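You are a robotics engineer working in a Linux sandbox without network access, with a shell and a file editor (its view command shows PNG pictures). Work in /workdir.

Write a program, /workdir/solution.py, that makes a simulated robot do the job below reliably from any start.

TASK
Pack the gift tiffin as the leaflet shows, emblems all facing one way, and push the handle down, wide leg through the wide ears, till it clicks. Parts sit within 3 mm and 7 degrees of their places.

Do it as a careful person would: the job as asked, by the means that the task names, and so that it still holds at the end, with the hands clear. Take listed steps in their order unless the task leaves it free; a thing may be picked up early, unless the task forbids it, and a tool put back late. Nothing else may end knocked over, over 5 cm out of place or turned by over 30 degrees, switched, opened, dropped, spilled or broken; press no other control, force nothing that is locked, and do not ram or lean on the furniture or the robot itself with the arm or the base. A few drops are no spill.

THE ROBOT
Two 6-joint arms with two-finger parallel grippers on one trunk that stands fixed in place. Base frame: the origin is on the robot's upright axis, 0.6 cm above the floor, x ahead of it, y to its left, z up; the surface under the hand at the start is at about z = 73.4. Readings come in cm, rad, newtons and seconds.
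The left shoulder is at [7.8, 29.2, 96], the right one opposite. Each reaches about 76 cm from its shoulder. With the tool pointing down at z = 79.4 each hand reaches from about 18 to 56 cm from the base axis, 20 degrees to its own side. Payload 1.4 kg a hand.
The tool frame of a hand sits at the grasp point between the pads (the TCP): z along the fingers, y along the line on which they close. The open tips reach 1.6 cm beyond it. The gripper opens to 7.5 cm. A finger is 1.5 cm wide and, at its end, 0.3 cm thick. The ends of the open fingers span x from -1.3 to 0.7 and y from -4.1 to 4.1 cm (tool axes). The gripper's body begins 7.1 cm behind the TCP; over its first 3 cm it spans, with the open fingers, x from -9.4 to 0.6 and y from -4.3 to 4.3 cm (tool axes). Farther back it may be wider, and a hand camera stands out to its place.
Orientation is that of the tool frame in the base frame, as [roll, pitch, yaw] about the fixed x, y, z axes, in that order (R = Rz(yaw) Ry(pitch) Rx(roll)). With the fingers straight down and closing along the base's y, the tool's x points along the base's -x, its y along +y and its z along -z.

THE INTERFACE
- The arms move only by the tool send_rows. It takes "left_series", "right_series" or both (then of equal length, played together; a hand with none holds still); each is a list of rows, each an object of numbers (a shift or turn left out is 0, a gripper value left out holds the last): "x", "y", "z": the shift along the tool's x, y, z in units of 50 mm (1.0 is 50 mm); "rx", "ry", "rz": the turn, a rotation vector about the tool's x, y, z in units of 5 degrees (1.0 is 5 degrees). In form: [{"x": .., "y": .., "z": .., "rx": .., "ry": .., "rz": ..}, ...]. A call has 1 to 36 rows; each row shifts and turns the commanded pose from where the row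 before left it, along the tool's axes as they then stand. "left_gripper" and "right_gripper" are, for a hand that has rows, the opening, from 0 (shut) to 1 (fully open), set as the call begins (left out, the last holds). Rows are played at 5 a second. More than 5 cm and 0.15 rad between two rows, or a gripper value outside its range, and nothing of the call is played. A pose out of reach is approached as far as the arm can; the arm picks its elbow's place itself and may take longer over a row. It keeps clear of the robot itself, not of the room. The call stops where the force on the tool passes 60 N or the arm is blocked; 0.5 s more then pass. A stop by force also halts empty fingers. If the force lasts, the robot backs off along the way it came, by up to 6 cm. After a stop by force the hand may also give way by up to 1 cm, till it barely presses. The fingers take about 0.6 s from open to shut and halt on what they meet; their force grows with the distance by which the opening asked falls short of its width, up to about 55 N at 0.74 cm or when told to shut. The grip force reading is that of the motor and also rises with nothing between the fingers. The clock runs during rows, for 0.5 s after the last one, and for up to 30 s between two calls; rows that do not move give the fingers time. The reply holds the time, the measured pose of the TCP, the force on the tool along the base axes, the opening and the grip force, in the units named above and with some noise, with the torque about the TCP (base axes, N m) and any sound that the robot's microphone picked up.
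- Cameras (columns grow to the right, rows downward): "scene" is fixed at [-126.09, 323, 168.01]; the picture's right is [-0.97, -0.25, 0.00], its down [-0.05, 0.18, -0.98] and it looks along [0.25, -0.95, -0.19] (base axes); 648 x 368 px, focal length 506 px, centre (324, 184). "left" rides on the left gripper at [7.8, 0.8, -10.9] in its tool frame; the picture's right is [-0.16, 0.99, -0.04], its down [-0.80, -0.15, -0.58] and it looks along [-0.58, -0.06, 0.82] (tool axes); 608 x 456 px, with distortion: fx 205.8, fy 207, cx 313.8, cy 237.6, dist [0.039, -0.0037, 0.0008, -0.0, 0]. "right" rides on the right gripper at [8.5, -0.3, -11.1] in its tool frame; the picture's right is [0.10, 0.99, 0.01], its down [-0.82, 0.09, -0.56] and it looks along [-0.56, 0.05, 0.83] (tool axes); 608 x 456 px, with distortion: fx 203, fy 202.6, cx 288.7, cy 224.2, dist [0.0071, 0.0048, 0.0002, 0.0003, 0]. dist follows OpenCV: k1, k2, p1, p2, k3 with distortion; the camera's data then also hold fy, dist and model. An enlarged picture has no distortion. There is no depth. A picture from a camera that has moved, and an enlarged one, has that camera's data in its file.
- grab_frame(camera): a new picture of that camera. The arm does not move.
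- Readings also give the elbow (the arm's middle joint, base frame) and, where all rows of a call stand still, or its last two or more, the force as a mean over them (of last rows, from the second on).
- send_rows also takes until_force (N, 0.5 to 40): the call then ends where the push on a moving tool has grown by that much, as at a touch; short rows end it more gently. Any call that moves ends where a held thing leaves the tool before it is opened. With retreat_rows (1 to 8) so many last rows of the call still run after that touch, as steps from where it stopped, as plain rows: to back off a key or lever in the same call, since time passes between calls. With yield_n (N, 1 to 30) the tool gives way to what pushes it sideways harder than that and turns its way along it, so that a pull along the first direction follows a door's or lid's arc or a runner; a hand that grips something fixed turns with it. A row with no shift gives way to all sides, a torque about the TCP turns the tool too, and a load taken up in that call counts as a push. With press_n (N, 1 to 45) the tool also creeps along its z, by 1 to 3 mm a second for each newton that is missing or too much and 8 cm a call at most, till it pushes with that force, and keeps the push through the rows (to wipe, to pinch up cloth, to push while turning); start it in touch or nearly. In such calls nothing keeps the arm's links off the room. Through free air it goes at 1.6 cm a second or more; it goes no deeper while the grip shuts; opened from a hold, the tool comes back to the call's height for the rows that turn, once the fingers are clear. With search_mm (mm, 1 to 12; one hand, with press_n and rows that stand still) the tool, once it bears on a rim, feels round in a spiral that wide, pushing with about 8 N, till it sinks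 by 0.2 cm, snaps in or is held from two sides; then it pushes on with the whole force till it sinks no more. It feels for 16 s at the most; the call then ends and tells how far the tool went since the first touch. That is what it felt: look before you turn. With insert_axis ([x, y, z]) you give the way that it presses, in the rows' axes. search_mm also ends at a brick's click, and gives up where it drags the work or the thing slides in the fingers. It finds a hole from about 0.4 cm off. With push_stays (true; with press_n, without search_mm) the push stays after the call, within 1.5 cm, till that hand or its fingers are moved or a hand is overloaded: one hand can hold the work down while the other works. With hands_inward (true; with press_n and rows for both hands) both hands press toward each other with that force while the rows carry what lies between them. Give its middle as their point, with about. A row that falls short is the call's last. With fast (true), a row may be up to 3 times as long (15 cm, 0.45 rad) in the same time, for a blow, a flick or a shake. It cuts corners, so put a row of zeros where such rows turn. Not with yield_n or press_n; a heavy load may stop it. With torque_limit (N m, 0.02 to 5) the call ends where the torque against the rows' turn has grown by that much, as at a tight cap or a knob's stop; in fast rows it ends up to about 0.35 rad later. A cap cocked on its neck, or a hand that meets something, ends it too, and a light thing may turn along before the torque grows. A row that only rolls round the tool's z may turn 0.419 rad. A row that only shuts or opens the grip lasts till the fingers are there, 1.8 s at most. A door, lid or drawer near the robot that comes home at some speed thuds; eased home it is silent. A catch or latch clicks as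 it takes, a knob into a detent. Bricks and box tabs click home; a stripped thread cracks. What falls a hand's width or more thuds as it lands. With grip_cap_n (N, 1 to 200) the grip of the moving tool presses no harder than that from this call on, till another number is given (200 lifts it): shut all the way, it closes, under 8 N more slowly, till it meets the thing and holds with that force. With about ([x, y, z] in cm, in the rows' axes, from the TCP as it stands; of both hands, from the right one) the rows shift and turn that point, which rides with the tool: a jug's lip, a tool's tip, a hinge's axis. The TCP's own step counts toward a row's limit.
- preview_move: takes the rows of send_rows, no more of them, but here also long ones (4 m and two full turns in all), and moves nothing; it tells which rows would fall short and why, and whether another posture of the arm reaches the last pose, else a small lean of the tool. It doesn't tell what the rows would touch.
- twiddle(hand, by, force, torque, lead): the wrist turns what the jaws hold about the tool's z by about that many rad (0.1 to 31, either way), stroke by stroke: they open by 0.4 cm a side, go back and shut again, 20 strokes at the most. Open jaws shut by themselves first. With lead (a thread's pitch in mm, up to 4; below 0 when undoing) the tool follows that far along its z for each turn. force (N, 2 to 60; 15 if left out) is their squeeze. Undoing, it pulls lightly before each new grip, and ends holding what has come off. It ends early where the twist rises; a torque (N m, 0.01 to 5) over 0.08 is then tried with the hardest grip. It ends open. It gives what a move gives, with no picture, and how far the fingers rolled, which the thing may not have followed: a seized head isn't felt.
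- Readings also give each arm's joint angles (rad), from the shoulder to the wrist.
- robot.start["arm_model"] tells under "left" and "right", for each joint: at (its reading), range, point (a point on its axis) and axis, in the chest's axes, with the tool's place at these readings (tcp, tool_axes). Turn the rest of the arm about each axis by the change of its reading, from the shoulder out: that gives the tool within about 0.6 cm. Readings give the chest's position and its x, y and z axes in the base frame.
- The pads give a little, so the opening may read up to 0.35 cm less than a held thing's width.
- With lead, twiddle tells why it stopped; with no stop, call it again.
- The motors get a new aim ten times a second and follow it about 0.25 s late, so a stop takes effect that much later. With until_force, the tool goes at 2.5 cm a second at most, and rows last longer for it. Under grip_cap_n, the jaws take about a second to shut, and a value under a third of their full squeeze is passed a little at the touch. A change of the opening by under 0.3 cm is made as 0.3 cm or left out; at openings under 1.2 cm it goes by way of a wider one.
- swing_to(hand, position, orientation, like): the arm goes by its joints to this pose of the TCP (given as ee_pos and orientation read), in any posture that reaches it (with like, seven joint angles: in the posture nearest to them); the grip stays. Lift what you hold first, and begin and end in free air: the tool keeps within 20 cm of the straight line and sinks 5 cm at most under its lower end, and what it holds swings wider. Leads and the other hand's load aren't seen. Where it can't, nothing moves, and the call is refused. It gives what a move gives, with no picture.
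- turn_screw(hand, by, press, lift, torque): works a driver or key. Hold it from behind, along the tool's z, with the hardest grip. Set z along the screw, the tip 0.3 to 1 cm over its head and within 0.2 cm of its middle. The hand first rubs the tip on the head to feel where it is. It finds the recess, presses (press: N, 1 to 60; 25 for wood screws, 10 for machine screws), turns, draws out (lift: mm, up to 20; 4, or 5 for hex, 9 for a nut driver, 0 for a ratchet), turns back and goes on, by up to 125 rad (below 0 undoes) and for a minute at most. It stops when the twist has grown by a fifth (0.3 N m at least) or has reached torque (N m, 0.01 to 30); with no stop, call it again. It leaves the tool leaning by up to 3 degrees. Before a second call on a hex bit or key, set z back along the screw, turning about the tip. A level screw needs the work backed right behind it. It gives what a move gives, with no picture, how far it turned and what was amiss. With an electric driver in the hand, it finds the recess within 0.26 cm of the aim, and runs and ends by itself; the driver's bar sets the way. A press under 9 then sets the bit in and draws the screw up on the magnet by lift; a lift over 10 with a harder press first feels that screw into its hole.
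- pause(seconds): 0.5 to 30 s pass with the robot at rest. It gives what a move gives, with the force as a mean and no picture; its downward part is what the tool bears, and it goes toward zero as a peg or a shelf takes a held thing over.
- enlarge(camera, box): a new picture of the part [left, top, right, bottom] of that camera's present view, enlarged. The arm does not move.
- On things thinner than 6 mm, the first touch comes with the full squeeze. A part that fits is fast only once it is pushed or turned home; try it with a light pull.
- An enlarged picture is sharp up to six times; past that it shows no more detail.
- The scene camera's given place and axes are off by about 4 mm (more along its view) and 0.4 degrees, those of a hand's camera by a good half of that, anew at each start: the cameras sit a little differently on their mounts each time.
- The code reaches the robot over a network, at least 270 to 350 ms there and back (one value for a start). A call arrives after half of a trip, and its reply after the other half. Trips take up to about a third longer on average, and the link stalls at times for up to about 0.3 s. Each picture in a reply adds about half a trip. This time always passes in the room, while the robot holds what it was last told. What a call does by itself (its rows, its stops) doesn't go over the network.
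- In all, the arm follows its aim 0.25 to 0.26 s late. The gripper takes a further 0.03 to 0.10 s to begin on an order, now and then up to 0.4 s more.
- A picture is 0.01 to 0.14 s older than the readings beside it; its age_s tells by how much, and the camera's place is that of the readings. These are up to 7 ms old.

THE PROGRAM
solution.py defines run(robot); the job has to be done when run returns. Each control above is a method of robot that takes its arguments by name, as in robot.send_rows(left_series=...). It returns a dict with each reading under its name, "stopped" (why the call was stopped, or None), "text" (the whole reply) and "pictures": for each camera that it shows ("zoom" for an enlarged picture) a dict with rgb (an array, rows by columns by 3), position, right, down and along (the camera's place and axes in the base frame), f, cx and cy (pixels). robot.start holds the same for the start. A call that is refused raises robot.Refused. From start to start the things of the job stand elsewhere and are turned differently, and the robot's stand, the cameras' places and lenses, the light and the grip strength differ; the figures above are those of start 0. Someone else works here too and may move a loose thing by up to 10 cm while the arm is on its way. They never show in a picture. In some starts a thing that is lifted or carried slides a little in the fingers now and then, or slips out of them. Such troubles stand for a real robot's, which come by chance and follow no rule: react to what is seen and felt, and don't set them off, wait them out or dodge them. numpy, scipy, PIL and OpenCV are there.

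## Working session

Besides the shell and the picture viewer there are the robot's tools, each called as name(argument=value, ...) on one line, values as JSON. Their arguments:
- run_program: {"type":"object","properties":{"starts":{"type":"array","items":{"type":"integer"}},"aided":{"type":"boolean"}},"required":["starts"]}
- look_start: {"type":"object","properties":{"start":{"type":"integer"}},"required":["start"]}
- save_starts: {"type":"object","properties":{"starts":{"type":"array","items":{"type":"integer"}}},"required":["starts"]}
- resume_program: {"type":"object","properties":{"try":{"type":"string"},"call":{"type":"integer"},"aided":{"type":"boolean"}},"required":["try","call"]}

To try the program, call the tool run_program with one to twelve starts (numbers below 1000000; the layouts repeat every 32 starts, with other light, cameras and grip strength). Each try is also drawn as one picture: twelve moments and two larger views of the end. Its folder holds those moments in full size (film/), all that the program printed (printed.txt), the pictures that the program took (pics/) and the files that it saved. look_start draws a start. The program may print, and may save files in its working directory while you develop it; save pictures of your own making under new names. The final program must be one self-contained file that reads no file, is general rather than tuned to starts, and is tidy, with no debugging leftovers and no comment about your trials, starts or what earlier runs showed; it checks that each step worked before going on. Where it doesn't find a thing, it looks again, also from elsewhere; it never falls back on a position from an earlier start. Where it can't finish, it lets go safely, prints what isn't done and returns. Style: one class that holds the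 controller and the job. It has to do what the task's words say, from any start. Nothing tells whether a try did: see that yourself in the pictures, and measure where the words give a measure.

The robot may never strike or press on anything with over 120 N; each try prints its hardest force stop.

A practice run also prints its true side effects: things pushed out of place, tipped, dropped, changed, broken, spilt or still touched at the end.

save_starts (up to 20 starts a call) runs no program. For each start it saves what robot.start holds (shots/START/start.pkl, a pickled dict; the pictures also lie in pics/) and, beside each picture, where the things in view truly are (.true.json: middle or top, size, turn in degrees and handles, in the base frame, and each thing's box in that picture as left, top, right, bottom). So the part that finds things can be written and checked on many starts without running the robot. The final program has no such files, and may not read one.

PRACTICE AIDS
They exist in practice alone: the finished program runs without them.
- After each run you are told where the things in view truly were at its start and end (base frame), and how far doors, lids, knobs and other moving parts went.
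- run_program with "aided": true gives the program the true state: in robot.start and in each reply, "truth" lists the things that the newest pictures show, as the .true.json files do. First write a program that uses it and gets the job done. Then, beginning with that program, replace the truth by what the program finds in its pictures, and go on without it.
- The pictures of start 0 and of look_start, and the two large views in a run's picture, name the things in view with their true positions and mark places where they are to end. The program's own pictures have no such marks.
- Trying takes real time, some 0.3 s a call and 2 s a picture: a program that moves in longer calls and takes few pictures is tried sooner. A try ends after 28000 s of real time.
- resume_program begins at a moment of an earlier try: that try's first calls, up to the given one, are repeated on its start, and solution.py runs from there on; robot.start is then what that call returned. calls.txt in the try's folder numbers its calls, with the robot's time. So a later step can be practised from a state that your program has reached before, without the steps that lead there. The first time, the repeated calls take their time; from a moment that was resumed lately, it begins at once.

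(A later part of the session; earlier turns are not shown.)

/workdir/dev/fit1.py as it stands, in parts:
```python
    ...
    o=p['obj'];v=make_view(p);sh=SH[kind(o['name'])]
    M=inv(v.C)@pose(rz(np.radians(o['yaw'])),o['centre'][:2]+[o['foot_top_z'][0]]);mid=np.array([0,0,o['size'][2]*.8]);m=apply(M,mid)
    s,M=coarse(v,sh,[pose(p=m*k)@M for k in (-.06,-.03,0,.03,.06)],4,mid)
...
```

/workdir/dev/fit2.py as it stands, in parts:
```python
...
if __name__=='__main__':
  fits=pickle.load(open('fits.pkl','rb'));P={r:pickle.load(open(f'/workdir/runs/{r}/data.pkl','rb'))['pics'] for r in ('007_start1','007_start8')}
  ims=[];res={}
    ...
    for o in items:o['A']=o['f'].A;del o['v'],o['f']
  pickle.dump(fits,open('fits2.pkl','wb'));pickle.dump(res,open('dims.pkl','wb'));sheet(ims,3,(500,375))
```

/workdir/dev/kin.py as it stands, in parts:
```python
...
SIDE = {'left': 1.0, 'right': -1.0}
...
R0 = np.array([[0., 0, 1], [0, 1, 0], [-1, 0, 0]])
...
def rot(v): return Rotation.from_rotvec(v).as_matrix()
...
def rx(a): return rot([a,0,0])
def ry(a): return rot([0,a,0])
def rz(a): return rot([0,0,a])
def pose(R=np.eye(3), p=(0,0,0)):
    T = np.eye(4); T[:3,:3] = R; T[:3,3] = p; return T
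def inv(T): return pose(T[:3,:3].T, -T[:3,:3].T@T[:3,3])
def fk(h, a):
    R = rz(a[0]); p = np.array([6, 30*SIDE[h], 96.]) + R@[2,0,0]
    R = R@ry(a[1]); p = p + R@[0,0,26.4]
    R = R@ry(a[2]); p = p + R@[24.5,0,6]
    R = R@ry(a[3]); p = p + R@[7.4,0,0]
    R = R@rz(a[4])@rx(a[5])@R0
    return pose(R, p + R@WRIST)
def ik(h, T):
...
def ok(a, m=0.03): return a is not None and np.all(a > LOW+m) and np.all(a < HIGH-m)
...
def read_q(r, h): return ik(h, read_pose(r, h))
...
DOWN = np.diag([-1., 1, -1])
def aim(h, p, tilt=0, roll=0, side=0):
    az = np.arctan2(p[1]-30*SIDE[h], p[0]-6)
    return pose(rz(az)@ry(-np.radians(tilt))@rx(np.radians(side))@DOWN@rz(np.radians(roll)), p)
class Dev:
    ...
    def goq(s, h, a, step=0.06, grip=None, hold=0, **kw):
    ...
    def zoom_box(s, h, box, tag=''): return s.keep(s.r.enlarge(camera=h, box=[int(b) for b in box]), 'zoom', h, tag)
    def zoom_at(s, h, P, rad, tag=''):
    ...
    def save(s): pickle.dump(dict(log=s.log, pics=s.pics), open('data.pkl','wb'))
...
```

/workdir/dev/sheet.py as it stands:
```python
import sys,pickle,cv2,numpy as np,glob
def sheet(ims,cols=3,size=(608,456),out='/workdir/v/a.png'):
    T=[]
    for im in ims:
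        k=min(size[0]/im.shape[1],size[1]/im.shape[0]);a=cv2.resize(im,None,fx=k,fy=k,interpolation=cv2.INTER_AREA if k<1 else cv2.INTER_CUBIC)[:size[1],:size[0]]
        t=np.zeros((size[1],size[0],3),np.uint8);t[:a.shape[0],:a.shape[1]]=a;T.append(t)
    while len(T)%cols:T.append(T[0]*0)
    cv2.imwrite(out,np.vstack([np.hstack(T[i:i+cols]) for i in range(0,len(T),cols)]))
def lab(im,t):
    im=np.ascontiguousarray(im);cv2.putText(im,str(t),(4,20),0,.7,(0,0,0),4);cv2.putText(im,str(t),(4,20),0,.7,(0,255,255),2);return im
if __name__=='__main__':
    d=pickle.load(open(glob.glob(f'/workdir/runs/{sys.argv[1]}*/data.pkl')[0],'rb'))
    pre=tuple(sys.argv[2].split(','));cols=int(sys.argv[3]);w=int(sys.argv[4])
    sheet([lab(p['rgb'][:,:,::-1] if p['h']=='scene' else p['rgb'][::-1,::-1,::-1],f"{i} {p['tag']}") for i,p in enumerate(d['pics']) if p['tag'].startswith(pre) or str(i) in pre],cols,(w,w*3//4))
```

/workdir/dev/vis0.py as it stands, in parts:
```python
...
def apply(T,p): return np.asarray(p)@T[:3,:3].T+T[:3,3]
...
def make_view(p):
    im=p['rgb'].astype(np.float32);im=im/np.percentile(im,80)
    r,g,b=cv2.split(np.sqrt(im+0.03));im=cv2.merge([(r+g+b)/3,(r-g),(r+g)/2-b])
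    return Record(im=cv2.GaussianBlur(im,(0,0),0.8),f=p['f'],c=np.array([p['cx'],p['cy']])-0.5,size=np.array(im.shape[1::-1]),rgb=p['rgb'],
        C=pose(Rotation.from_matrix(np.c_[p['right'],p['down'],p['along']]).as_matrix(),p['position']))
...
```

View /workdir/v/a.png

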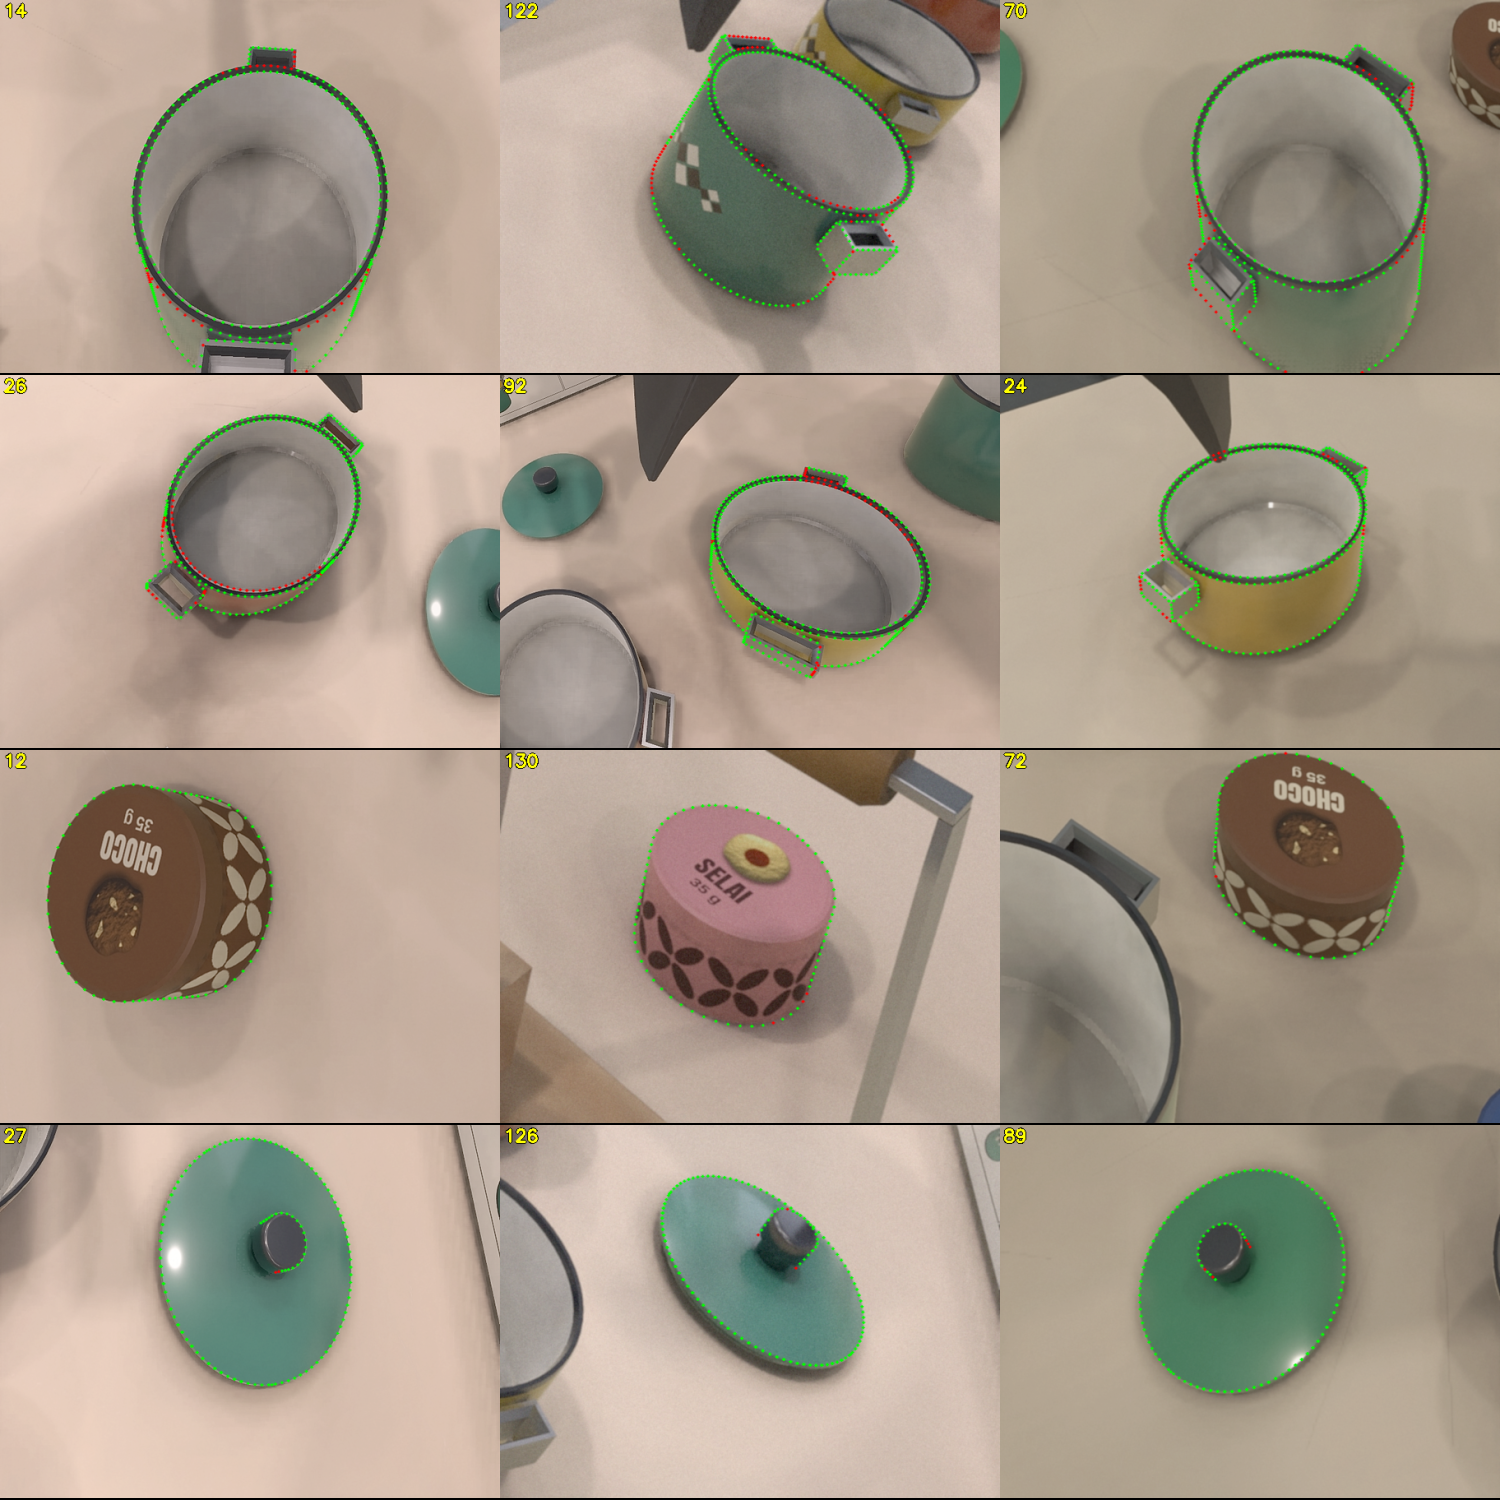

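```bash
cd /workdir/dev; cat > fit3.py <<'E'
import sys
from vis0 import *
from scipy.optimize import least_squares
fits=pickle.load(open('fits2.pkl','rb'))
def frames(h,a):
    R = rz(a[0]); p = np.array([6, 30*SIDE[h], 96.]);O=[(p,R[:,2])];p=p+R@[2,0,0];O.append((p,R[:,1]))
    R = R@ry(a[1]); p = p + R@[0,0,26.4];O.append((p,R[:,1]))
    R = R@ry(a[2]); p = p + R@[24.5,0,6];O.append((p,R[:,1]))
    R = R@ry(a[3]); p = p + R@[7.4,0,0];O.append((p,R[:,2]))
    R = R@rz(a[4]);O.append((p,R[:,0]));R=R@rx(a[5])@R0
    return O,p+R@[0,0,6.]
def grav(h,a):
    O,c=frames(h,a);ms=[(1,1.5,(O[1][0]+O[2][0])/2),(2,1.0,(O[2][0]+O[3][0])/2),(3,.5,O[4][0]),(5,1.1,c)]
    return np.array([sum(np.cross(x-p,[0,0,-m*.0981])@ax for k,m,x in ms if k>=j) for j,(p,ax) in enumerate(O)])
for run in ('007_start1','007_start8'):
  P=pickle.load(open(f'/workdir/runs/{run}/data.pkl','rb'))['pics']
  for h in ('left','right'):
    obs=[(P[o['i']],o) for o in fits if o['run']==run and P[o['i']]['h']==h and o['support']>.8 and o['inside']>.9]
    X=np.mean([inv(p['T'][h])@make_view(p).C for p,o in obs[:5]],0);G=[grav(h,p['q'][h]) for p,o in obs]
    def res(x,use,raw=False):
        x=x*use;out=[]
        for (p,o),g in zip(obs,G):
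            a=p['q'][h];t=p['obj'];sg=np.sign(p['cmd'][h]-a)
            T=fk(h,a+x[:6]+x[6:12]*g*.01+x[25:31]*sg+x[31:37]*a)@pose(rot(x[12:15]),x[15:18]*10)@X
            T=pose(rot(x[19:22]),x[22:25]*10)@pose(p=[-6,-30*SIDE[h],-92])@T;T[:3,3]+=[6,30*SIDE[h],92]
            s=1+x[18]+x[37+['deep','flat','tub','lid'].index(o['kind'])];zt={'deep':7.5,'flat':4.8,'tub':1.55,'lid':.7}[o['kind']]
            e=apply(T,apply(o['M'],[0,0,zt])*s)-(t['centre'][:2]+[t['foot_top_z'][0]+zt*s]);n=T[:3,:3]@o['M'][:3,2]
            out.append(np.r_[e,np.degrees(n[:2])*(.1 if not raw else 1)])
        return np.array(out) if raw else np.r_[np.ravel(out),x*.3]
    print(run,h,len(obs))
    for name,idx in [('none',[]),('tool',range(12,18)),('offs',range(6)),('offs+tool',[*range(6),*range(12,18)]),('+grav',range(18)),('+base',[*range(25)]),('+lash',[*range(18),*range(25,31)]),('+gain',[*range(18),*range(31,37)]),('all',range(37))]:
        use=np.zeros(41);use[list(idx)+[18,39,40]]=1;I=np.flatnonzero(use)
        def full(y): x=np.zeros(41);x[I]=y;return x
        r=least_squares(lambda y:res(full(y),use),np.zeros(len(I)),loss='soft_l1',f_scale=.1,max_nfev=8);x=full(r.x)
        print('  %-10s'%name,np.sqrt((res(x,use,True)**2).mean(0)),np.round(r.x*1000).astype(int) if name in('+grav','all') else '')
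E
time python3 fit3.py
```

```text
007_start1 left 57
  none       [1.568 1.443 1.203 3.827 1.933] 
  tool       [0.772 1.206 0.873 2.19  2.129] 
  offs       [0.513 0.628 0.313 0.688 0.694] 
  offs+tool  [0.368 0.714 0.366 1.035 0.839] 
  +grav      [0.368 0.713 0.364 1.037 0.84 ] [  5  20  -3  31  -7   5   0  -2   1   1   0   0  -9  12   4 -17   3  -1 -26   9  12]
  +base      [0.227 0.144 0.127 0.641 0.754] 
  +lash      [0.386 0.701 0.365 1.143 0.9  ] 
  +gain      [0.358 0.264 0.284 1.118 0.934] 
  all        [0.326 0.287 0.298 1.224 0.963] [  2  13   5  16  -8  -4   0   0   0   0   0   0 -10   6  -5  -3   2  -3 -20   2  -3   2  13   1   4   0  -6  -3  -3  -3   0 -31  -6   7  13   2   1   9   7]
007_start1 right 27
  none       [0.414 1.159 1.542 1.236 2.718] 
  tool       [0.488 0.607 0.65  0.729 1.031] 
  offs       [0.137 0.239 0.234 0.499 0.605] 
  offs+tool  [0.133 0.238 0.134 0.565 0.514] 
  +grav      [0.132 0.237 0.133 0.564 0.509] [  0  23  -4   5 -21 -23   0   5   0   0   0   0  -4  -1 -20 -11  -6  -9 -29   8   7]
  +base      [0.175 0.255 0.41  0.489 0.447] 
  +lash      [0.193 0.18  0.264 0.6   0.797] 
  +gain      [0.165 0.166 0.153 0.672 0.642] 
  all        [0.298 0.357 0.217 0.953 0.969] [ -2   1   6   7  -7  -8   0   0   0   0   0   0   2   5  -8   1   0  -2 -10  -5  -4  -2   0  -2   0  -2  -1   0   1   0  -5  -2   0  -1   6  -1   2  -2  -2]
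007_start8 left 48
  none       [1.361 1.708 1.127 1.674 4.551] 
  tool       [0.811 0.806 0.61  1.51  2.433] 
  offs       [0.435 0.459 0.217 0.88  1.059] 
  offs+tool  [0.238 0.433 0.197 0.862 0.954] 
  +grav      [0.239 0.434 0.195 0.863 0.954] [ -5  10   1  17  36  52   0  -4   1   1   0   0  -7   7  41   8  25  -2 -17  13   7]
  +base      [0.194 0.323 0.161 0.87  0.892] 
  +lash      [0.264 0.515 0.209 0.949 1.004] 
  +gain      [0.396 0.494 0.194 1.164 1.097] 
  all        [0.35  0.182 0.226 0.983 0.923] [ -5   5   8  11  28  48   0   0   1   0   0   0 -11  11  40  11  18  -2 -12   5  -8  -5   7  -1   0   1  -1  -1   5  -2   1 -14  -1   8   7  -9  -1  15  10]
007_start8 right 32
  none       [0.484 1.759 1.284 2.056 2.178] 
  tool       [1.236 1.324 0.587 1.741 1.413] 
  offs       [0.16  0.256 0.21  0.615 0.633] 
  offs+tool  [0.145 0.208 0.178 0.494 0.541] 
  +grav      [0.145 0.208 0.178 0.494 0.541] [ -5  10   5  20 -22  18   0  -1   1   0   0   0   1   3  14  -8   9   1  -4   9   4]
  +base      [0.123 0.241 0.152 0.636 0.462] 
  +lash      [0.144 0.256 0.22  0.625 0.621] 
  +gain      [0.197 0.267 0.213 0.656 0.614] 
  all        [0.215 0.178 0.14  0.765 0.464] [  1  10   1  12 -19  18   0   1   0   0   0   0   3   1  15  -5   6  -1  -7 -10  -1   1   5   4   2  -1  -1  -1  -3   0   0 -11  -2   3   7  -2  -4  10   2]
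real	0m16.988s
user	0m17.073s
sys	0m0.342s
```

```bash
cd /workdir/dev; python3 - <<'E'
s=open('fit3.py').read()
s=s.replace("r=least_squares(lambda y:res(full(y),use),np.zeros(len(I)),loss='soft_l1',f_scale=.1,max_nfev=8);x=full(r.x)","r=least_squares(lambda y:res(full(y),use),np.zeros(len(I)),method='lm',max_nfev=4*len(I));x=full(r.x)").replace("x*.3]","x*3]").replace("in('+grav','all')","in('+grav','+base','+lash','all')")
open('fit3.py','w').write(s)
E
time python3 fit3.py
```

```text
007_start1 left 57
  none       [1.524 1.374 1.283 3.827 1.933] 
  tool       [0.741 1.198 0.867 2.207 1.951] 
  offs       [0.451 0.64  0.301 0.628 0.702] 
  offs+tool  [0.4   0.613 0.3   0.793 0.905] 
  +grav      [0.363 0.628 0.183 0.75  0.849] [   5   43  -35   59  -11    8    0 -257  122   67  -26    0    0    7   -5  -24   28   57  -33   18   11]
  +base      [0.089 0.074 0.079 0.623 0.66 ] [  1   1   0  76 -11   9   0  60 -17  -5  11   0  -2  -3  -3   9  27 -53 -25   3  -5   1 182   9 -80  12   9]
  +lash      [0.36  0.609 0.189 0.784 0.888] [   5   42  -33   57  -11    7    0 -252  121   73  -28    0    0    9   -5  -23   26   62  -35   -3   -3   -2   -1   -2    3   18   11]
  +gain      [0.26  0.186 0.148 0.832 0.83 ] 
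  all        [0.087 0.072 0.071 0.621 0.605] [  2   6  -8  88 -12   9   0   0   3  12   1   0  -2  -2  -3   6  27 -24 -24   3  -8   2 173   9 -65   0   0   0   0   0  -1  -3   5  -1  -5 -11   2  11   8]
007_start1 right 27
  none       [0.428 1.185 1.438 1.236 2.718] 
  tool       [0.552 0.556 0.498 0.97  0.926] 
  offs       [0.145 0.145 0.134 0.734 0.519] 
  offs+tool  [0.125 0.129 0.116 0.742 0.465] 
  +grav      [0.123 0.128 0.119 0.725 0.466] [ -1  29 -20  19 -19 -20   0  17  -9  -9   5   0  -2   1 -18 -12  -4 -21 -23   9   4]
  +base      [0.106 0.07  0.051 0.458 0.387] [  2  20   5   6 -15 -19   0   1 -11 -12   7   0  -2   2 -13 -12 -13 -28 -26  -6 -16   2  30  21  -6  11   5]
  +lash      [0.104 0.125 0.095 0.742 0.419] [  0  25 -23  24 -20 -19   0  21  -7  -6   3   0  -2   0 -17 -17  -4   0 -23   0   0  -1  -1  -2  -5   9   4]
  +gain      [0.102 0.083 0.111 0.752 0.44 ] 
  all        [0.068 0.051 0.042 0.441 0.384] [  3  20   5  15 -13 -18   0   2   2   1   0   0  -1   4 -12 -11 -13   7 -25   2 -23   3  42  14  -5  -1  -1   0   0   0  -1  -2   4   2  -3 -13   4  10   5]
007_start8 left 48
  none       [1.26  1.602 1.307 1.674 4.551] 
  tool       [0.737 0.849 0.613 1.464 2.337] 
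  offs       [0.369 0.409 0.229 0.898 0.987] 
  offs+tool  [0.231 0.336 0.196 0.873 1.093] 
  +grav      [0.197 0.339 0.146 0.904 1.106] [  -5   37  -30   35   31   47    0 -157   56   24   -1    0   -8    0   33   51   32  -34   -4    8    8]
  +base      [0.099 0.092 0.084 0.852 0.921] [ -6   1   5  32  38  52   0  17   5  -1   8   0  -3   2  32  39  46 -77  -9   0  -9  -6  95 -42 -77   8   6]
  +lash      [0.193 0.322 0.147 0.885 1.081] [  -6   36  -31   36   31   47    0 -146   68   37   -7    0   -9    0   33   51   32  -29   -5   -2    0    1    0   -2   -6    8    8]
  +gain      [0.17  0.13  0.124 0.894 1.04 ] 
  all        [0.096 0.087 0.083 0.842 0.89 ] [ -6  -1   7  38  37  51   0   3  14   8   1   0  -3   3  32  36  44 -47  -9   0 -13  -6 101 -41 -61  -1   0   0   0   0   1   2   4   1  -3 -10   0   8   6]
007_start8 right 32
  none       [0.511 1.668 1.358 2.056 2.178] 
  tool       [0.926 1.138 0.917 1.266 1.898] 
  offs       [0.159 0.164 0.148 0.469 0.337] 
  offs+tool  [0.144 0.132 0.136 0.367 0.404] 
  +grav      [0.134 0.134 0.128 0.357 0.408] [ -2  26 -18  35 -26  21   0 -36  46  20  -2   0   4   5  14 -24  16   5  -9  13   4]
  +base      [0.074 0.072 0.073 0.404 0.31 ] [  3   9   0  36 -21  25   0  30  21   7   1   0   0   3  19 -17  15  -6 -12  -5 -12   3  79   3 -35  12   4]
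  +lash      [0.118 0.115 0.093 0.38  0.465] [  2  26 -15  33 -31  21   0 -19  17   8   2   0   2   6  15 -26  14   3 -10  -1  -2  -2   0   1  -2  14   4]
  +gain      [0.116 0.08  0.116 0.379 0.404] 
  all        [0.059 0.06  0.053 0.431 0.333] [  7   5  -6  43 -24  25   0  13   9   3   1   0  -1   2  19 -15  12   7 -12  -9  -4   7  63  -5 -32   1  -1  -1  -1   2  -2 -11  -3  -4  -5  -9  -1  11   4]
real	0m15.116s
user	0m14.726s
sys	0m0.311s
```

```bash
cd /workdir/dev; python3 - <<'E'
s=open('fit3.py').read()
s=s.replace("x*3]","x*.08/SIG]").replace("for run in","SIG=np.r_[[.015]*3,[.05]*3,[.05]*6,[.004]*3,[.025]*3,.03,[.01]*3,[.15]*3,[.005]*12,[.02]*4]\nfor run in")
a=s.index("[('none'");b=s.index(":\n        use=")
s=s[:a]+"[('min',[*range(6),*range(12,18),22,23,24]),('+grav',[*range(18),22,23,24]),('+lash',[*range(18),22,23,24,*range(25,31)])]"+s[b:]
s=s.replace("in('+grav'","in('min','+grav'")
open('fit3b.py','w').write(s)
E
python3 fit3b.py
```

```text
007_start1 left 57
  min        [0.093 0.081 0.095 0.615 0.7  ] [  2   0  -2  77 -10   6  -3  -4   0  12  27 -48 -26 185  13 -74  12   8]
  +grav      [0.088 0.07  0.081 0.624 0.704] [  2 -10   1  79 -10   6   0 100 -31   4  23   0  -3  -3   0   9  26 -57 -26 192  14 -91  12   8]
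  +lash      [0.087 0.069 0.079 0.621 0.7  ] [  2 -10   1  79 -11   6   0 100 -19  17  17   0  -3  -3   0   9  26 -54 -26 192  13 -89   0   0   0   0  -1   0  12   8]
007_start1 right 27
  min        [0.125 0.09  0.099 0.857 0.421] [  7  30  -7  11 -21 -35  -1  -3   0   1   0 -32 -25  50  12  35   7   4]
  +grav      [0.12  0.076 0.099 0.768 0.419] [  7  12   7   8 -21 -35   0  78 -41 -45  23   0  -1  -1   0  -5  -2 -35 -25  58  27  13   8   4]
  +lash      [0.089 0.085 0.084 0.747 0.387] [  5   3   6  16 -23 -34   0  99 -40 -42  14   0  -2  -2   0  -6  -3 -18 -25  52  40   3  -1   0  -1  -1  -1  -3   8   4]
007_start8 left 48
  min        [0.101 0.097 0.086 0.891 0.984] [-11  -4   4  35  37  84  -4   0   0  46  29 -80  -9 103 -42 -73   8   5]
  +grav      [0.098 0.094 0.078 0.879 0.984] [-12 -15   8  34  38  84   0  67  21   1  16   0  -3   1   0  41  30 -81 -10 109 -44 -83   8   5]
  +lash      [0.097 0.095 0.077 0.873 0.979] [-12 -14   7  34  38  84   0  63  25   6  13   0  -3   1   0  41  30 -79 -10 108 -44 -81  -1   0   0   0   0   0   8   5]
007_start8 right 32
  min        [0.09  0.078 0.124 0.413 0.296] [  8  13  -4  37 -26  43   3   1   0 -13  10  -9 -10  80 -10 -18  11   3]
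  +grav      [0.089 0.064 0.107 0.412 0.277] [  8  -7  -4  42 -26  43   0  94  83  25   4   0   1   1   0 -15   7 -12 -11  97   8 -51  10   3]
  +lash      [0.074 0.058 0.088 0.397 0.285] [  8  -7  -2  44 -29  42   0 108  28   8   9   0   0   1   0 -14   4 -18 -11  89  18 -58   1  -1  -1   0   1  -3  11   3]
```

```bash
cd /workdir; cat > dev/ctl.py <<'E'
CAL={'left':(np.array([2,0,-2,77,-10,6])*1e-3,np.array([1.85,.13,-.74])),'right':(np.array([7,30,-7,11,-21,-35])*1e-3,np.array([.5,.12,.35]))}
BAND=np.array([1.5,3,1.5,7,6,7])*1e-3
class Dev2(Dev):
    def __init__(s,r):
        Dev.__init__(s,r); s.play={h:np.zeros(6) for h in SIDE}
    def true(s,h): return pose(p=CAL[h][1])@fk(h,read_q(s.last,h)+CAL[h][0])
    def to(s,h,T,its=0,step=.05,grip=None,say=False,**kw):
        a=ik(h,pose(p=-CAL[h][1])@T)
        assert a is not None and ok(a-CAL[h][0],.02),(a,T)
        a=a-CAL[h][0]
        for k in range(its+1):
            dq=a-read_q(s.last,h); dq*=np.abs(dq)>7e-4
            pl=np.where(dq!=0,np.sign(dq)*BAND,s.play[h])
            s.goq(h,s.cmd[h]+dq+pl-s.play[h],step=step,hold=3,grip=grip,**kw); s.play[h]=pl
            if say: print('   err',s.true(h)[:3,3]-T[:3,3],np.round((read_q(s.last,h)-a)*1e3),'lag',np.round((s.cmd[h]-read_q(s.last,h))*1e3),s.last[h+'_ft_force'],s.last[h+'_gripper_width'],s.last[h+'_grasp_force'])
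    def grip(s,h,w,**kw):
        s.goq(h,s.cmd[h],grip=w/7.5,hold=5,**kw); print('grip',w,s.last[h+'_gripper_width'],s.last[h+'_grasp_force'])
    def truth(s,*names):
        for t in s.r.grab_frame(camera='scene')['truth']:
            if any(n in t['name'] for n in names): print('   T',t['name'],t['centre'],t['yaw'],t['tilt'],t['foot_top_z'])
up=lambda z:pose(p=[0,0,z])
def tool(p,yaw,tilt): return pose(rz(np.radians(yaw))@ry(-np.radians(tilt))@DOWN,p)
E
cat > dev/e4.py <<'E'
def run(robot):
    d = Dev2(robot);h='left'
    d.to('right',aim('right',[28,-12,103],50))
    d.to('right',aim('right',[6+36*np.cos(.8),-30+36*np.sin(.8),100],80))
    def show(T,obj,rad,tag):
        d.to(h,T); P=(d.true(h)@np.r_[obj,1])[:3]
        d.zoom_at('right',P+[0,0,.5],rad,tag); d.zoom_box(h,[0,0,608,456],'own'+tag)
    # yellow tin
    c=np.array([31.9,37.9,79.55]);yaw=-30;n=np.array([-np.sin(np.radians(yaw)),np.cos(np.radians(yaw)),0])
    G=tool(c+4.45*n-[0,0,.6],yaw,20);obj=(inv(G)@np.r_[c-[0,0,2.4],1])[:3]
    d.to(h,up(15)@G,grip=2.5/7.5);d.to(h,up(4)@G,2,say=True);d.to(h,G,2,step=.02,say=True)
    d.grip(h,0);d.truth('yellow');d.to(h,up(3)@G,1,step=.02,say=True);d.truth('yellow');d.to(h,up(14)@G)
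    show(tool([40,18,97],-20,30),obj,7,'tin');show(tool([40,18,97],-20,20),obj,6,'tin');show(tool([38,16,99],20,35),obj,7,'tin')
    d.to(h,up(14)@G);d.to(h,up(2)@G,2);d.to(h,up(-.1)@G,1,step=.02,say=True);d.grip(h,2.5);d.to(h,up(5)@G,step=.02);d.truth('yellow');d.to(h,up(14)@G)
    # lid
    G=tool([44.4,50.8,77.9],28,22);obj=(inv(G)@[44.4,50.8,76,1])[:3]
    d.to(h,up(15)@G,grip=4/7.5);d.to(h,up(4)@G,2);d.to(h,G,2,step=.02,say=True)
    d.grip(h,0);d.truth('lid');d.to(h,up(3)@G,1,step=.02);d.truth('lid');d.to(h,up(14)@G)
    show(tool([42,12,95],-20,22),obj,6,'lid');show(tool([42,12,100],0,35),obj,6,'lid')
    d.to(h,up(14)@G);d.to(h,up(2)@G,2);d.to(h,up(-.1)@G,1,step=.02);d.grip(h,4);d.to(h,up(5)@G,step=.02);d.truth('lid');d.to(h,up(18)@G)
    # tub
    G=tool([51,12.1,78.3],-22,22);G[:3,3]-=.55*np.array([np.cos(-.384),np.sin(-.384),0]);obj=(inv(G)@[51,12.1,76.4,1])[:3]
    d.to(h,up(15)@G,grip=1);d.to(h,up(4)@G,2);d.to(h,G,2,step=.02,say=True)
    d.grip(h,0,grip_cap_n=15);d.truth('choco');d.to(h,up(3)@G,1,step=.02);d.truth('choco');d.to(h,up(14)@G)
    show(tool([42,12,96],-20,22),obj,5,'tub')
    Q=pose(p=[34.6-51,22.3-12.1,0])@G
    d.to(h,up(12)@Q);d.to(h,up(8)@Q,2,say=True);d.zoom_box(h,[0,0,608,456],'ownin')
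    for z in [5,3.5,2.5,2,1.5,1,.6,.3,0]:
        print(z);d.to(h,up(z)@Q,1,step=.02,say=True);d.truth('choco','deep')
        if z in(3.5,.6): d.zoom_box(h,[0,0,608,456],'ownin');d.zoom_at('scene',[34.6,22.3,82],9,'in')
    d.grip(h,6.0);d.to(h,up(5)@Q,step=.02);d.to(h,up(14)@Q);d.truth('choco','deep')
    # handle
    a=np.radians(-82);u=np.array([np.cos(a),np.sin(a),0])
    R=rot(-u*np.radians(-45))@rz(a)@DOWN
    G=pose(R,[50.15,-6.55,91.1]);G=G@pose(p=[.5,0,-.2]);obj=(inv(G)@[50.4,-6.5,79,1])[:3];print(R)
    d.to(h,aim(h,[40,22,102],35),grip=4.5/7.5);d.to(h,G@pose(p=[0,0,-5]),2);d.to(h,G,2,step=.02,say=True);d.zoom_box(h,[0,0,608,456],'ownh')
    d.grip(h,0,grip_cap_n=200);d.truth('handle')
    for z in (2,4,6,14): d.to(h,up(z)@G,1,step=.02,say=True)
    d.truth('handle')
    for yaw in (0,35,70):
        T=pose(rz(np.radians(yaw))@R,[45,13,108]);show(T,obj,7,'handle');d.truth('tiffin handle')
    d.save()
E
cat dev/kin.py dev/ctl.py dev/e4.py > solution.py; python3 - <<'E'
import sys;sys.path.insert(0,'dev')
from kin import *
a=np.radians(-82);u=np.array([np.cos(a),np.sin(a),0])
R=rot(-u*np.radians(-45))@rz(a)@DOWN;print(R,ik('left',pose(R,[50,-6.5,91])),ik('left',pose(R,[50,-6.5,105])))
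for y in(0,35,70):print(ik('left',pose(rz(np.radians(y))@R,[45,13,108])))
print(ik('right',aim('right',[6+36*np.cos(.8),-30+36*np.sin(.8),100],80)))
E
```

```text
[[-0.139  0.7    0.7  ]
 [ 0.99   0.098  0.098]
 [-0.     0.707 -0.707]] [-0.911  1.08  -0.877  0.907  0.661  0.681] None
[-0.688  0.197 -0.115  0.895  0.548  0.915]
[-0.702  0.822 -1.129  1.76   0.778  0.167]
None
[ 0.8   -0.449  1.153 -0.529  0.     0.   ]
```

run_program(starts=[1], aided=true)

```text
start 1: the program crashed; ended at 267 s after 135 calls; force stops 0; side effects: none; picture: runs/008_start1/film.png
truly, at the start (base frame, cm): deep tiffin tin middle [34.6, 22.3, 78.5], turned -25.0 degrees; choco cookie tub middle [34.0, -2.8, 76.4], turned 168.0 degrees; choco cookie tub middle [51.0, 12.1, 76.4], turned -50.0 degrees; yellow tiffin tin middle [31.9, 37.9, 77.2], turned -46.0 degrees; cheese cookie tub middle [40.1, -18.3, 76.4], turned 124.0 degrees; red tiffin tin middle [29.4, 52.6, 77.2], turned -118.0 degrees; jam cookie tub middle [60.7, -2.0, 76.4], turned -87.0 degrees; tiffin lid middle [44.4, 50.8, 76.3], turned 76.0 degrees; tiffin handle middle [50.4, -6.5, 83.9], turned -82.0 degrees; handle stand middle [50.7, -6.5, 76.8], turned -82.0 degrees
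truly, at the end (base frame, cm): deep tiffin tin middle [32.6, 23.0, 78.5], turned -23.0 degrees; choco cookie tub middle [34.0, -2.8, 76.4], turned 168.0 degrees; choco cookie tub middle [33.8, 22.5, 76.8], turned -54.0 degrees; yellow tiffin tin middle [32.2, 37.7, 77.2], turned -43.0 degrees; cheese cookie tub middle [40.1, -18.3, 76.4], turned 124.0 degrees; red tiffin tin middle [29.4, 52.6, 77.2], turned -118.0 degrees; jam cookie tub middle [60.7, -2.0, 76.4], turned -87.0 degrees; tiffin lid middle [44.4, 50.8, 76.3], turned 76.0 degrees; tiffin handle middle [50.4, -6.5, 83.9], turned -82.0 degrees; handle stand middle [50.7, -6.5, 76.8], turned -82.0 degrees
rt by 0.7 cm and 0.017 rad)']
   err [-2.461  2.587  4.934] [  10. -179.   87.  115.  -46. -148.] lag [-250.  840. -521. -325.  366.  675.] [-5.8, 9.7, -2.9] 4.53 0.0
grip 0 0.0 42.9
   T tiffin handle [50.4, -6.5, 83.9] -82.0 2 [75.8, 92.0]
   T handle stand [50.7, -6.5, 76.8] -82.0 0 [74.8, 78.8]
  !! None ['left hand out of reach, approached as far as the arm can: row 1 (row 1: the arm would meet the other arm; short by 0.4 cm and 0.017 rad)']
   err [-2.383  2.557  3.016] [  11. -176.  158.   43.  -48. -140.] lag [-263. 1009. -662. -381.  416.  808.] [0.5, -1.8, 1.7] 0.0 41.3
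  !! None ['left hand out of reach, approached as far as the arm can: row 1 (row 1: the arm would meet the other arm; short by 0.5 cm and 0.017 rad)']
   err [-2.383  2.557  3.016] [  11. -176.  158.   43.  -48. -140.] lag [-274. 1185. -820. -424.  465.  948.] [1.4, -0.9, 2.0] 0.0 42.1
   err [-2.383  2.567  1.016] [  12. -199.  281.  -57.  -48. -140.] lag [ -286.  1383. -1101.  -353.   513.  1088.] [1.1, -1.4, 0.5] 0.0 42.1
   err [-2.383  2.567  1.016] [  12. -199.  281.  -57.  -48. -140.] lag [ -297.  1582. -1383.  -296.   561.  1228.] [0.6, -1.0, 1.0] 0.0 42.3
  !! None ['left hand out of reach, approached as far as the arm can: row 8 (row 8: the arm would meet the other arm; short by 0.3 cm and 0.0 rad)']
   err [-2.383  2.567 -0.984] [  12. -268.  498. -204.  -48. -140.] lag [ -309.  1851. -1881.   -92.   610.  1368.] [-0.5, -0.8, 1.8] 0.0 42.3
  !! None ['left hand out of reach, approached as far as the arm can: row 1 (row 1: the arm would meet the other arm; short by 0.3 cm and 0.0 rad)']
   err [-2.383  2.567 -0.984] [  12. -268.  498. -204.  -48. -140.] lag [ -320.  2119. -2379.   112.   658.  1509.] [1.2, -0.7, 1.6] 0.0 41.9
Traceback (most recent call last):
  File "solution.py", line 149, in run
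    for z in (2,4,6,14): d.to(h,up(z)@G,1,step=.02,say=True)
                         ~~~~^^^^^^^^^^^^^^^^^^^^^^^^^^^^^^^
  File "solution.py", line 98, in to
    assert a is not None and ok(a-CAL[h][0],.02),(a,T)
           ^^^^^^^^^^^^^^^^^^^^^^^^^^^^^^^^^^^^^
AssertionError: (None, array([[ -0.139,   0.7  ,   0.7  ,  49.94 ],
       [  0.99 ,   0.098,   0.098,  -6.075],
       [ -0.   ,   0.707,  -0.707, 105.241],
       [  0.   ,   0.   ,   0.   ,   1.   ]]))
```

```bash
cd /workdir; grep -v "34.0, -2.8" runs/008_start1/printed.txt | head -100 | cut -c1-150; python3 dev/sheet.py 008 tin,lid,tub,handle,in 3 560
```

```text
   err [-0.017  0.022 -0.103] [ 1. -1.  6. -8. -1.  4.] lag [-3.  5.  2. -8. -8.  9.] [0.0, 0.9, 3.1] 2.55 0.0
   err [-0.06   0.002 -0.06 ] [ 0.  3. -1.  3.  1.  2.] lag [-3.  1.  0.  3.  3. -6.] [-4.5, -1.3, 0.4] 2.55 0.0
   err [-0.055  0.125 -0.004] [ 5.  2. -2.  3. -0.  3.] lag [ -7.  -7.   5. -13.   4.  -9.] [-1.1, 0.0, -0.9] 2.55 0.0
   err [ 0.025 -0.098  0.031] [-3. -4.  4. -4.  0. -1.] lag [-4.  3.  1. -9.  4. -8.] [-1.5, 1.6, 3.0] 2.55 0.1
   err [-0.069  0.11  -0.024] [ 4. -0.  2. -2.  0.  1.] lag [-5.  4. -4.  7.  4.  5.] [-4.4, -3.0, 1.6] 2.55 0.0
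   err [-0.004 -0.022  0.016] [-1. -1.  1. -1.  1. -2.] lag [-7.  5. -5.  7.  3. -8.] [-3.6, -2.0, 0.7] 2.55 0.0
grip 0 0.35 54.8
   T yellow tiffin tin [32.1, 37.7, 77.3] -43.0 1 [74.8, 79.7]
   err [0.131 0.056 0.067] [-1.  1. -5.  1.  2. -0.] lag [  1.  -3.  -0.   5. -12.   8.] [3.0, 1.0, -3.1] 0.35 55.0
   err [0.003 0.022 0.024] [ 1.  1. -2.  3. -1.  1.] lag [ -1.  -3.   5. -11. -11.   6.] [0.6, -1.4, -1.9] 0.35 54.6
   T yellow tiffin tin [32.1, 37.7, 80.2] -43.0 1 [77.8, 82.7]
   err [0.055 0.017 0.103] [-1.  1. -7.  9.  1. -3.] lag [  0.   1.   5. -13.   1.   4.] [-0.5, 0.3, 1.8] 0.35 55.1
   err [ 0.058 -0.014  0.112] [ 0. -4. -0.  1. -3. -1.] lag [ -1.  -1.   6. -14.  -8.   5.] [2.3, 1.9, 4.6] 0.35 55.6
grip 2.5 2.55 0.1
   T yellow tiffin tin [32.2, 37.7, 77.2] -43.0 0 [74.8, 79.6]
   err [-0.199 -0.088 -0.219] [-2.  4.  1.  4.  5.  0.] lag [-2.  5. -3. -9.  3.  3.] [1.7, 1.8, 1.2] 4.05 0.0
   err [ 0.017  0.099 -0.036] [ 2.  3. -3. -0. -1.  1.] lag [-1. -3. -3. -9. -7.  2.] [-0.8, -0.7, -2.7] 4.05 0.1
   err [0.196 0.094 0.085] [-1.  1. -5. -1.  2. -1.] lag [ -3.  -5.   5.  -8.   3. -11.] [4.4, 2.0, -2.2] 4.05 0.1
grip 0 1.98 54.8
   T tiffin lid [44.3, 50.8, 76.3] 76.0 0 [74.8, 77.8]
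   T tiffin lid [44.1, 50.7, 79.3] 76.0 1 [77.8, 80.9]
grip 4 3.98 0.0
   T tiffin lid [44.4, 50.8, 76.3] 76.0 0 [74.8, 77.8]
   err [ 0.011  0.077 -0.012] [ 3.  4. -8. 10. -3.  1.] lag [ -2.   3.   1. -10.   0. -10.] [0.2, -0.4, 2.3] 7.47 0.0
   err [-0.023 -0.052 -0.06 ] [-4.  3. -3.  2.  8. -1.] lag [ -1.  -6.   4. -13.   4.  -8.] [-3.5, 2.5, 0.2] 7.47 0.1
   err [ 0.016  0.077 -0.131] [  2.  -1.   8. -11.   0.   1.] lag [ 0. -5. -4. -1. -8.  4.] [5.9, -1.8, -2.9] 7.47 0.0
grip 0 5.25 11.3
   T choco cookie tub [51.0, 12.1, 76.4] -50.0 0 [74.8, 77.9]
   T choco cookie tub [51.1, 12.0, 79.5] -50.0 0 [78.0, 81.0]
   err [-0.1    0.04  -0.022] [-0. -6.  7. -3.  1.  1.] lag [ -8.   9.  -2. -15.  11.   3.] [-0.3, -0.1, 3.1] 5.22 9.4
   err [-0.028 -0.012 -0.062] [-5. -1.  4. -5.  7. -2.] lag [-3. 10. -9.  4.  5. -9.] [-3.9, 2.5, -1.0] 5.22 9.9
   err [ 0.129 -0.052  0.048] [ 1.  2. -3. -2. -3.  1.] lag [-2.  9. -6.  6. -4.  4.] [-5.6, 1.6, -1.2] 5.22 10.3
5
   err [-0.067 -0.017 -0.062] [-2.  4. -2.  4.  2.  0.] lag [ -2.   5.  -1. -12.   6.   5.] [1.4, -0.6, 1.1] 5.22 9.7
   err [0.154 0.115 0.051] [ 8. -1. -0. -4. -5.  3.] lag [-7. -0. -1. -8. -1.  2.] [-3.0, 0.1, -1.6] 5.22 9.9
   T deep tiffin tin [34.6, 22.3, 78.5] -25.0 0 [74.8, 82.2]
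   T choco cookie tub [34.9, 22.2, 81.7] -54.0 1 [80.2, 83.3]
3.5
   err [-0.031 -0.214 -0.091] [-10.   9.  -7.   5.   5.  -6.] lag [  0.  -3.   6. -13.   5.  -5.] [-0.1, 1.1, 2.5] 5.22 9.9
   err [-0.013  0.107  0.018] [ 6. -6.  6. -6. -4. -1.] lag [-3. -4. -0. -7. -3.  9.] [4.3, -2.9, -2.6] 5.22 9.9
   T deep tiffin tin [34.6, 22.3, 78.5] -25.0 0 [74.8, 82.2]
   T choco cookie tub [34.8, 22.2, 80.1] -54.0 1 [78.6, 81.7]
2.5
   err [ 0.008 -0.013  0.082] [ 0.  0. -6.  9. -1.  3.] lag [ -6.   2.   5. -16.  10.   6.] [-0.1, 0.6, 3.1] 5.22 9.5
   err [ 0.008 -0.001  0.001] [-1.  3. -4.  5.  2. -0.] lag [ -5.  -0.   9. -21.   8.  -8.] [-1.2, 0.4, 1.2] 5.22 9.2
   T deep tiffin tin [34.6, 22.3, 78.5] -25.0 0 [74.8, 82.2]
   T choco cookie tub [34.8, 22.2, 79.2] -54.0 0 [77.7, 80.7]
2
   err [-0.058  0.022 -0.105] [  2.  -2.  10. -13.  -3.  -1.] lag [-4.  2. -0. -8. -1. -7.] [1.0, -0.1, 2.2] 5.22 10.1
   err [ 0.092 -0.088  0.021] [-3.  2. -3. -1.  2. -1.] lag [-4. -0. -0.  6.  9. -7.] [-3.7, 2.2, 0.7] 5.22 10.7
   T deep tiffin tin [34.6, 22.3, 78.5] -25.0 0 [74.8, 82.2]
   T choco cookie tub [34.9, 22.2, 78.7] -54.0 1 [77.2, 80.3]
1.5
   err [0.01  0.015 0.095] [ 1. -3. -2.  6. -1.  2.] lag [ -2.   2.   5. -13.  -2.   6.] [-0.4, 0.7, 2.9] 5.17 15.0
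   err [ 0.055 -0.068  0.051] [-4. -4.  3. -6.  4. -2.] lag [-1.  6.  2. -7.  7. -6.] [2.4, 0.0, 5.3] 5.15 14.2
   T deep tiffin tin [34.6, 22.3, 78.5] -25.0 0 [74.8, 82.2]
   T choco cookie tub [34.9, 22.2, 78.3] -54.0 1 [76.7, 79.8]
1
   err [ 0.257 -0.069  0.317] [  3. -12.  -0.  -3.  -4.  -1.] lag [-1. 18.  2. -4. -1.  9.] [-2.2, -0.2, 11.4] 5.15 13.9
   err [ 0.258 -0.16   0.163] [-3. -3. -2. -6. -1. -1.] lag [-1. 21.  5. 16. 11.  9.] [-1.6, 0.4, 20.3] 5.15 12.9
   T deep tiffin tin [34.6, 22.3, 78.5] -25.0 0 [74.8, 82.2]
   T choco cookie tub [35.2, 22.0, 78.0] -54.0 1 [76.4, 79.6]
0.6
   err [ 0.683 -0.157  0.158] [  1.   3.  -5. -22.   1.  -1.] lag [ 1. 18. 10. 24. 10.  9.] [-1.0, -1.8, 19.5] 5.05 16.2
   err [ 0.544 -0.253  0.209] [ -2.  -3.  -2. -20.  -2.  -2.] lag [-0. 15. 11. 58.  0. 11.] [-0.9, -0.7, 11.4] 5.05 15.9
   T deep tiffin tin [34.6, 22.3, 78.5] -25.0 0 [74.8, 82.2]
   T choco cookie tub [35.7, 21.9, 77.7] -54.0 2 [76.0, 79.3]
0.3
   err [ 0.198 -0.071  0.186] [-2. -5. -2. -1.  3. -2.] lag [ 5. 26. 14. 60.  9. 13.] [-1.4, -0.4, 24.9] 5.05 15.7
   err [ 0.093 -0.01  -0.014] [ 3.  2. -0. -4. -5.  2.] lag [ 2. 24. 14. 64.  2. 11.] [-3.9, -3.4, 26.4] 5.05 16.1
   T deep tiffin tin [34.6, 22.3, 78.5] -25.0 0 [74.8, 82.2]
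   T choco cookie tub [35.7, 21.9, 77.6] -54.0 2 [76.0, 79.3]
0
   err [ 0.147 -0.1    0.191] [-3. -5. -4.  3.  1. -0.] lag [ 1. 29. 18. 47. 13. -3.] [-4.7, 1.2, 37.3] 5.05 15.5
   err [ 0.195 -0.037  0.132] [ 1. -2. -4.  1. -1. -0.] lag [ 3. 31. 22. 46.  2. -3.] [-7.3, 1.3, 41.8] 5.03 15.1
   T deep tiffin tin [34.6, 22.3, 78.5] -25.0 0 [74.8, 82.2]
   T choco cookie tub [35.7, 21.9, 77.6] -54.0 2 [75.9, 79.3]
grip 6.0 5.1 0.1
   T deep tiffin tin [32.6, 23.0, 78.5] -23.0 0 [74.8, 82.2]
   T choco cookie tub [33.8, 22.5, 76.8] -54.0 0 [75.3, 78.3]
[[-0.139  0.7    0.7  ]
 [ 0.99   0.098  0.098]
 [-0.     0.707 -0.707]]
  !! None ['left hand out of reach, approached as far as the arm can: row 20 (row 20: the arm would meet the other arm; short by 0.4 cm and 0.017 rad)
  !! None ['left hand out of reach, approached as far as the arm can: row 1 (row 1: the arm would meet the other arm; short by 1.1 cm and 0.052 rad)']
  !! None ['left hand out of reach, approached as far as the arm can: row 1 (row 1: the arm would meet the other arm; short by 1.2 cm and 0.052 rad)']
  !! None ['left hand out of reach, approached as far as the arm can: row 1 (row 1: the arm would meet the other arm; short by 0.6 cm and 0.017 rad)']
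   err [-2.461  2.597  4.933] [  11. -179.   88.  114.  -46. -148.] lag [-229.  483. -347.  -96.  274.  379.] [-5.9, 9.5, -2.0] 4.53 0.0
  !! None ['left hand out of reach, approached as far as the arm can: row 1 (row 1: the arm would meet the other arm; short by 0.6 cm and 0.017 rad)']
   err [-2.461  2.587  4.934] [  10. -179.   87.  115.  -46. -148.] lag [-240.  662. -434. -211.  320.  527.] [-5.7, 8.4, -2.7] 4.53 0.1
  !! None ['left hand out of reach, approached as far as the arm can: row 1 (row 1: the arm would meet the other arm; short by 0.7 cm and 0.017 rad)']
   err [-2.461  2.587  4.934] [  10. -179.   87.  115.  -46. -148.] lag [-250.  840. -521. -325.  366.  675.] [-5.8, 9.7, -2.9] 4.53 0.0
grip 0 0.0 42.9
   T tiffin handle [50.4, -6.5, 83.9] -82.0 2 [75.8, 92.0]
   T handle stand [50.7, -6.5, 76.8] -82.0 0 [74.8, 78.8]
  !! None ['left hand out of reach, approached as far as the arm can: row 1 (row 1: the arm would meet the other arm; short by 0.4 cm and 0.017 rad)']
   err [-2.383  2.557  3.016] [  11. -176.  158.   43.  -48. -140.] lag [-263. 1009. -662. -381.  416.  808.] [0.5, -1.8, 1.7] 0.0 41.3
  !! None ['left hand out of reach, approached as far as the arm can: row 1 (row 1: the arm would meet the other arm; short by 0.5 cm and 0.017 rad)']
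   err [-2.383  2.557  3.016] [  11. -176.  158.   43.  -48. -140.] lag [-274. 1185. -820. -424.  465.  948.] [1.4, -0.9, 2.0] 0.0 42.1
   err [-2.383  2.567  1.016] [  12. -199.  281.  -57.  -48. -140.] lag [ -286.  1383. -1101.  -353.   513.  1088.] [1.1, -1.4, 0.5] 0.0 42.1Traceback (most recent call last):
  File "/workdir/dev/sheet.py", line 12, in <module>
    d=pickle.load(open(glob.glob(f'/workdir/runs/{sys.argv[1]}*/data.pkl')[0],'rb'))
                       ~~~~~~~~~~~~~~~~~~~~~~~~~~~~~~~~~~~~~~~~~~~~~~~~~~~^^^
IndexError: list index out of range
```

```bash
cd /workdir; python3 - <<'E'
import sys,json;sys.path.insert(0,'dev')
from sheet import *
F=sorted(glob.glob('runs/008_start1/pics/*zoom.png'));print([f[-12:-9] for f in F])
sheet([lab(cv2.imread(F[i])[::-1,::-1],F[i][-12:-9]) for i in (0,2,3,6,8,7,10,11,12)],3,(540,405))
E
```

```text
['022', '023', '025', '026', '029', '030', '062', '063', '065', '066', '096', '097', '103', '111', '112', '128', '129', '149']
```

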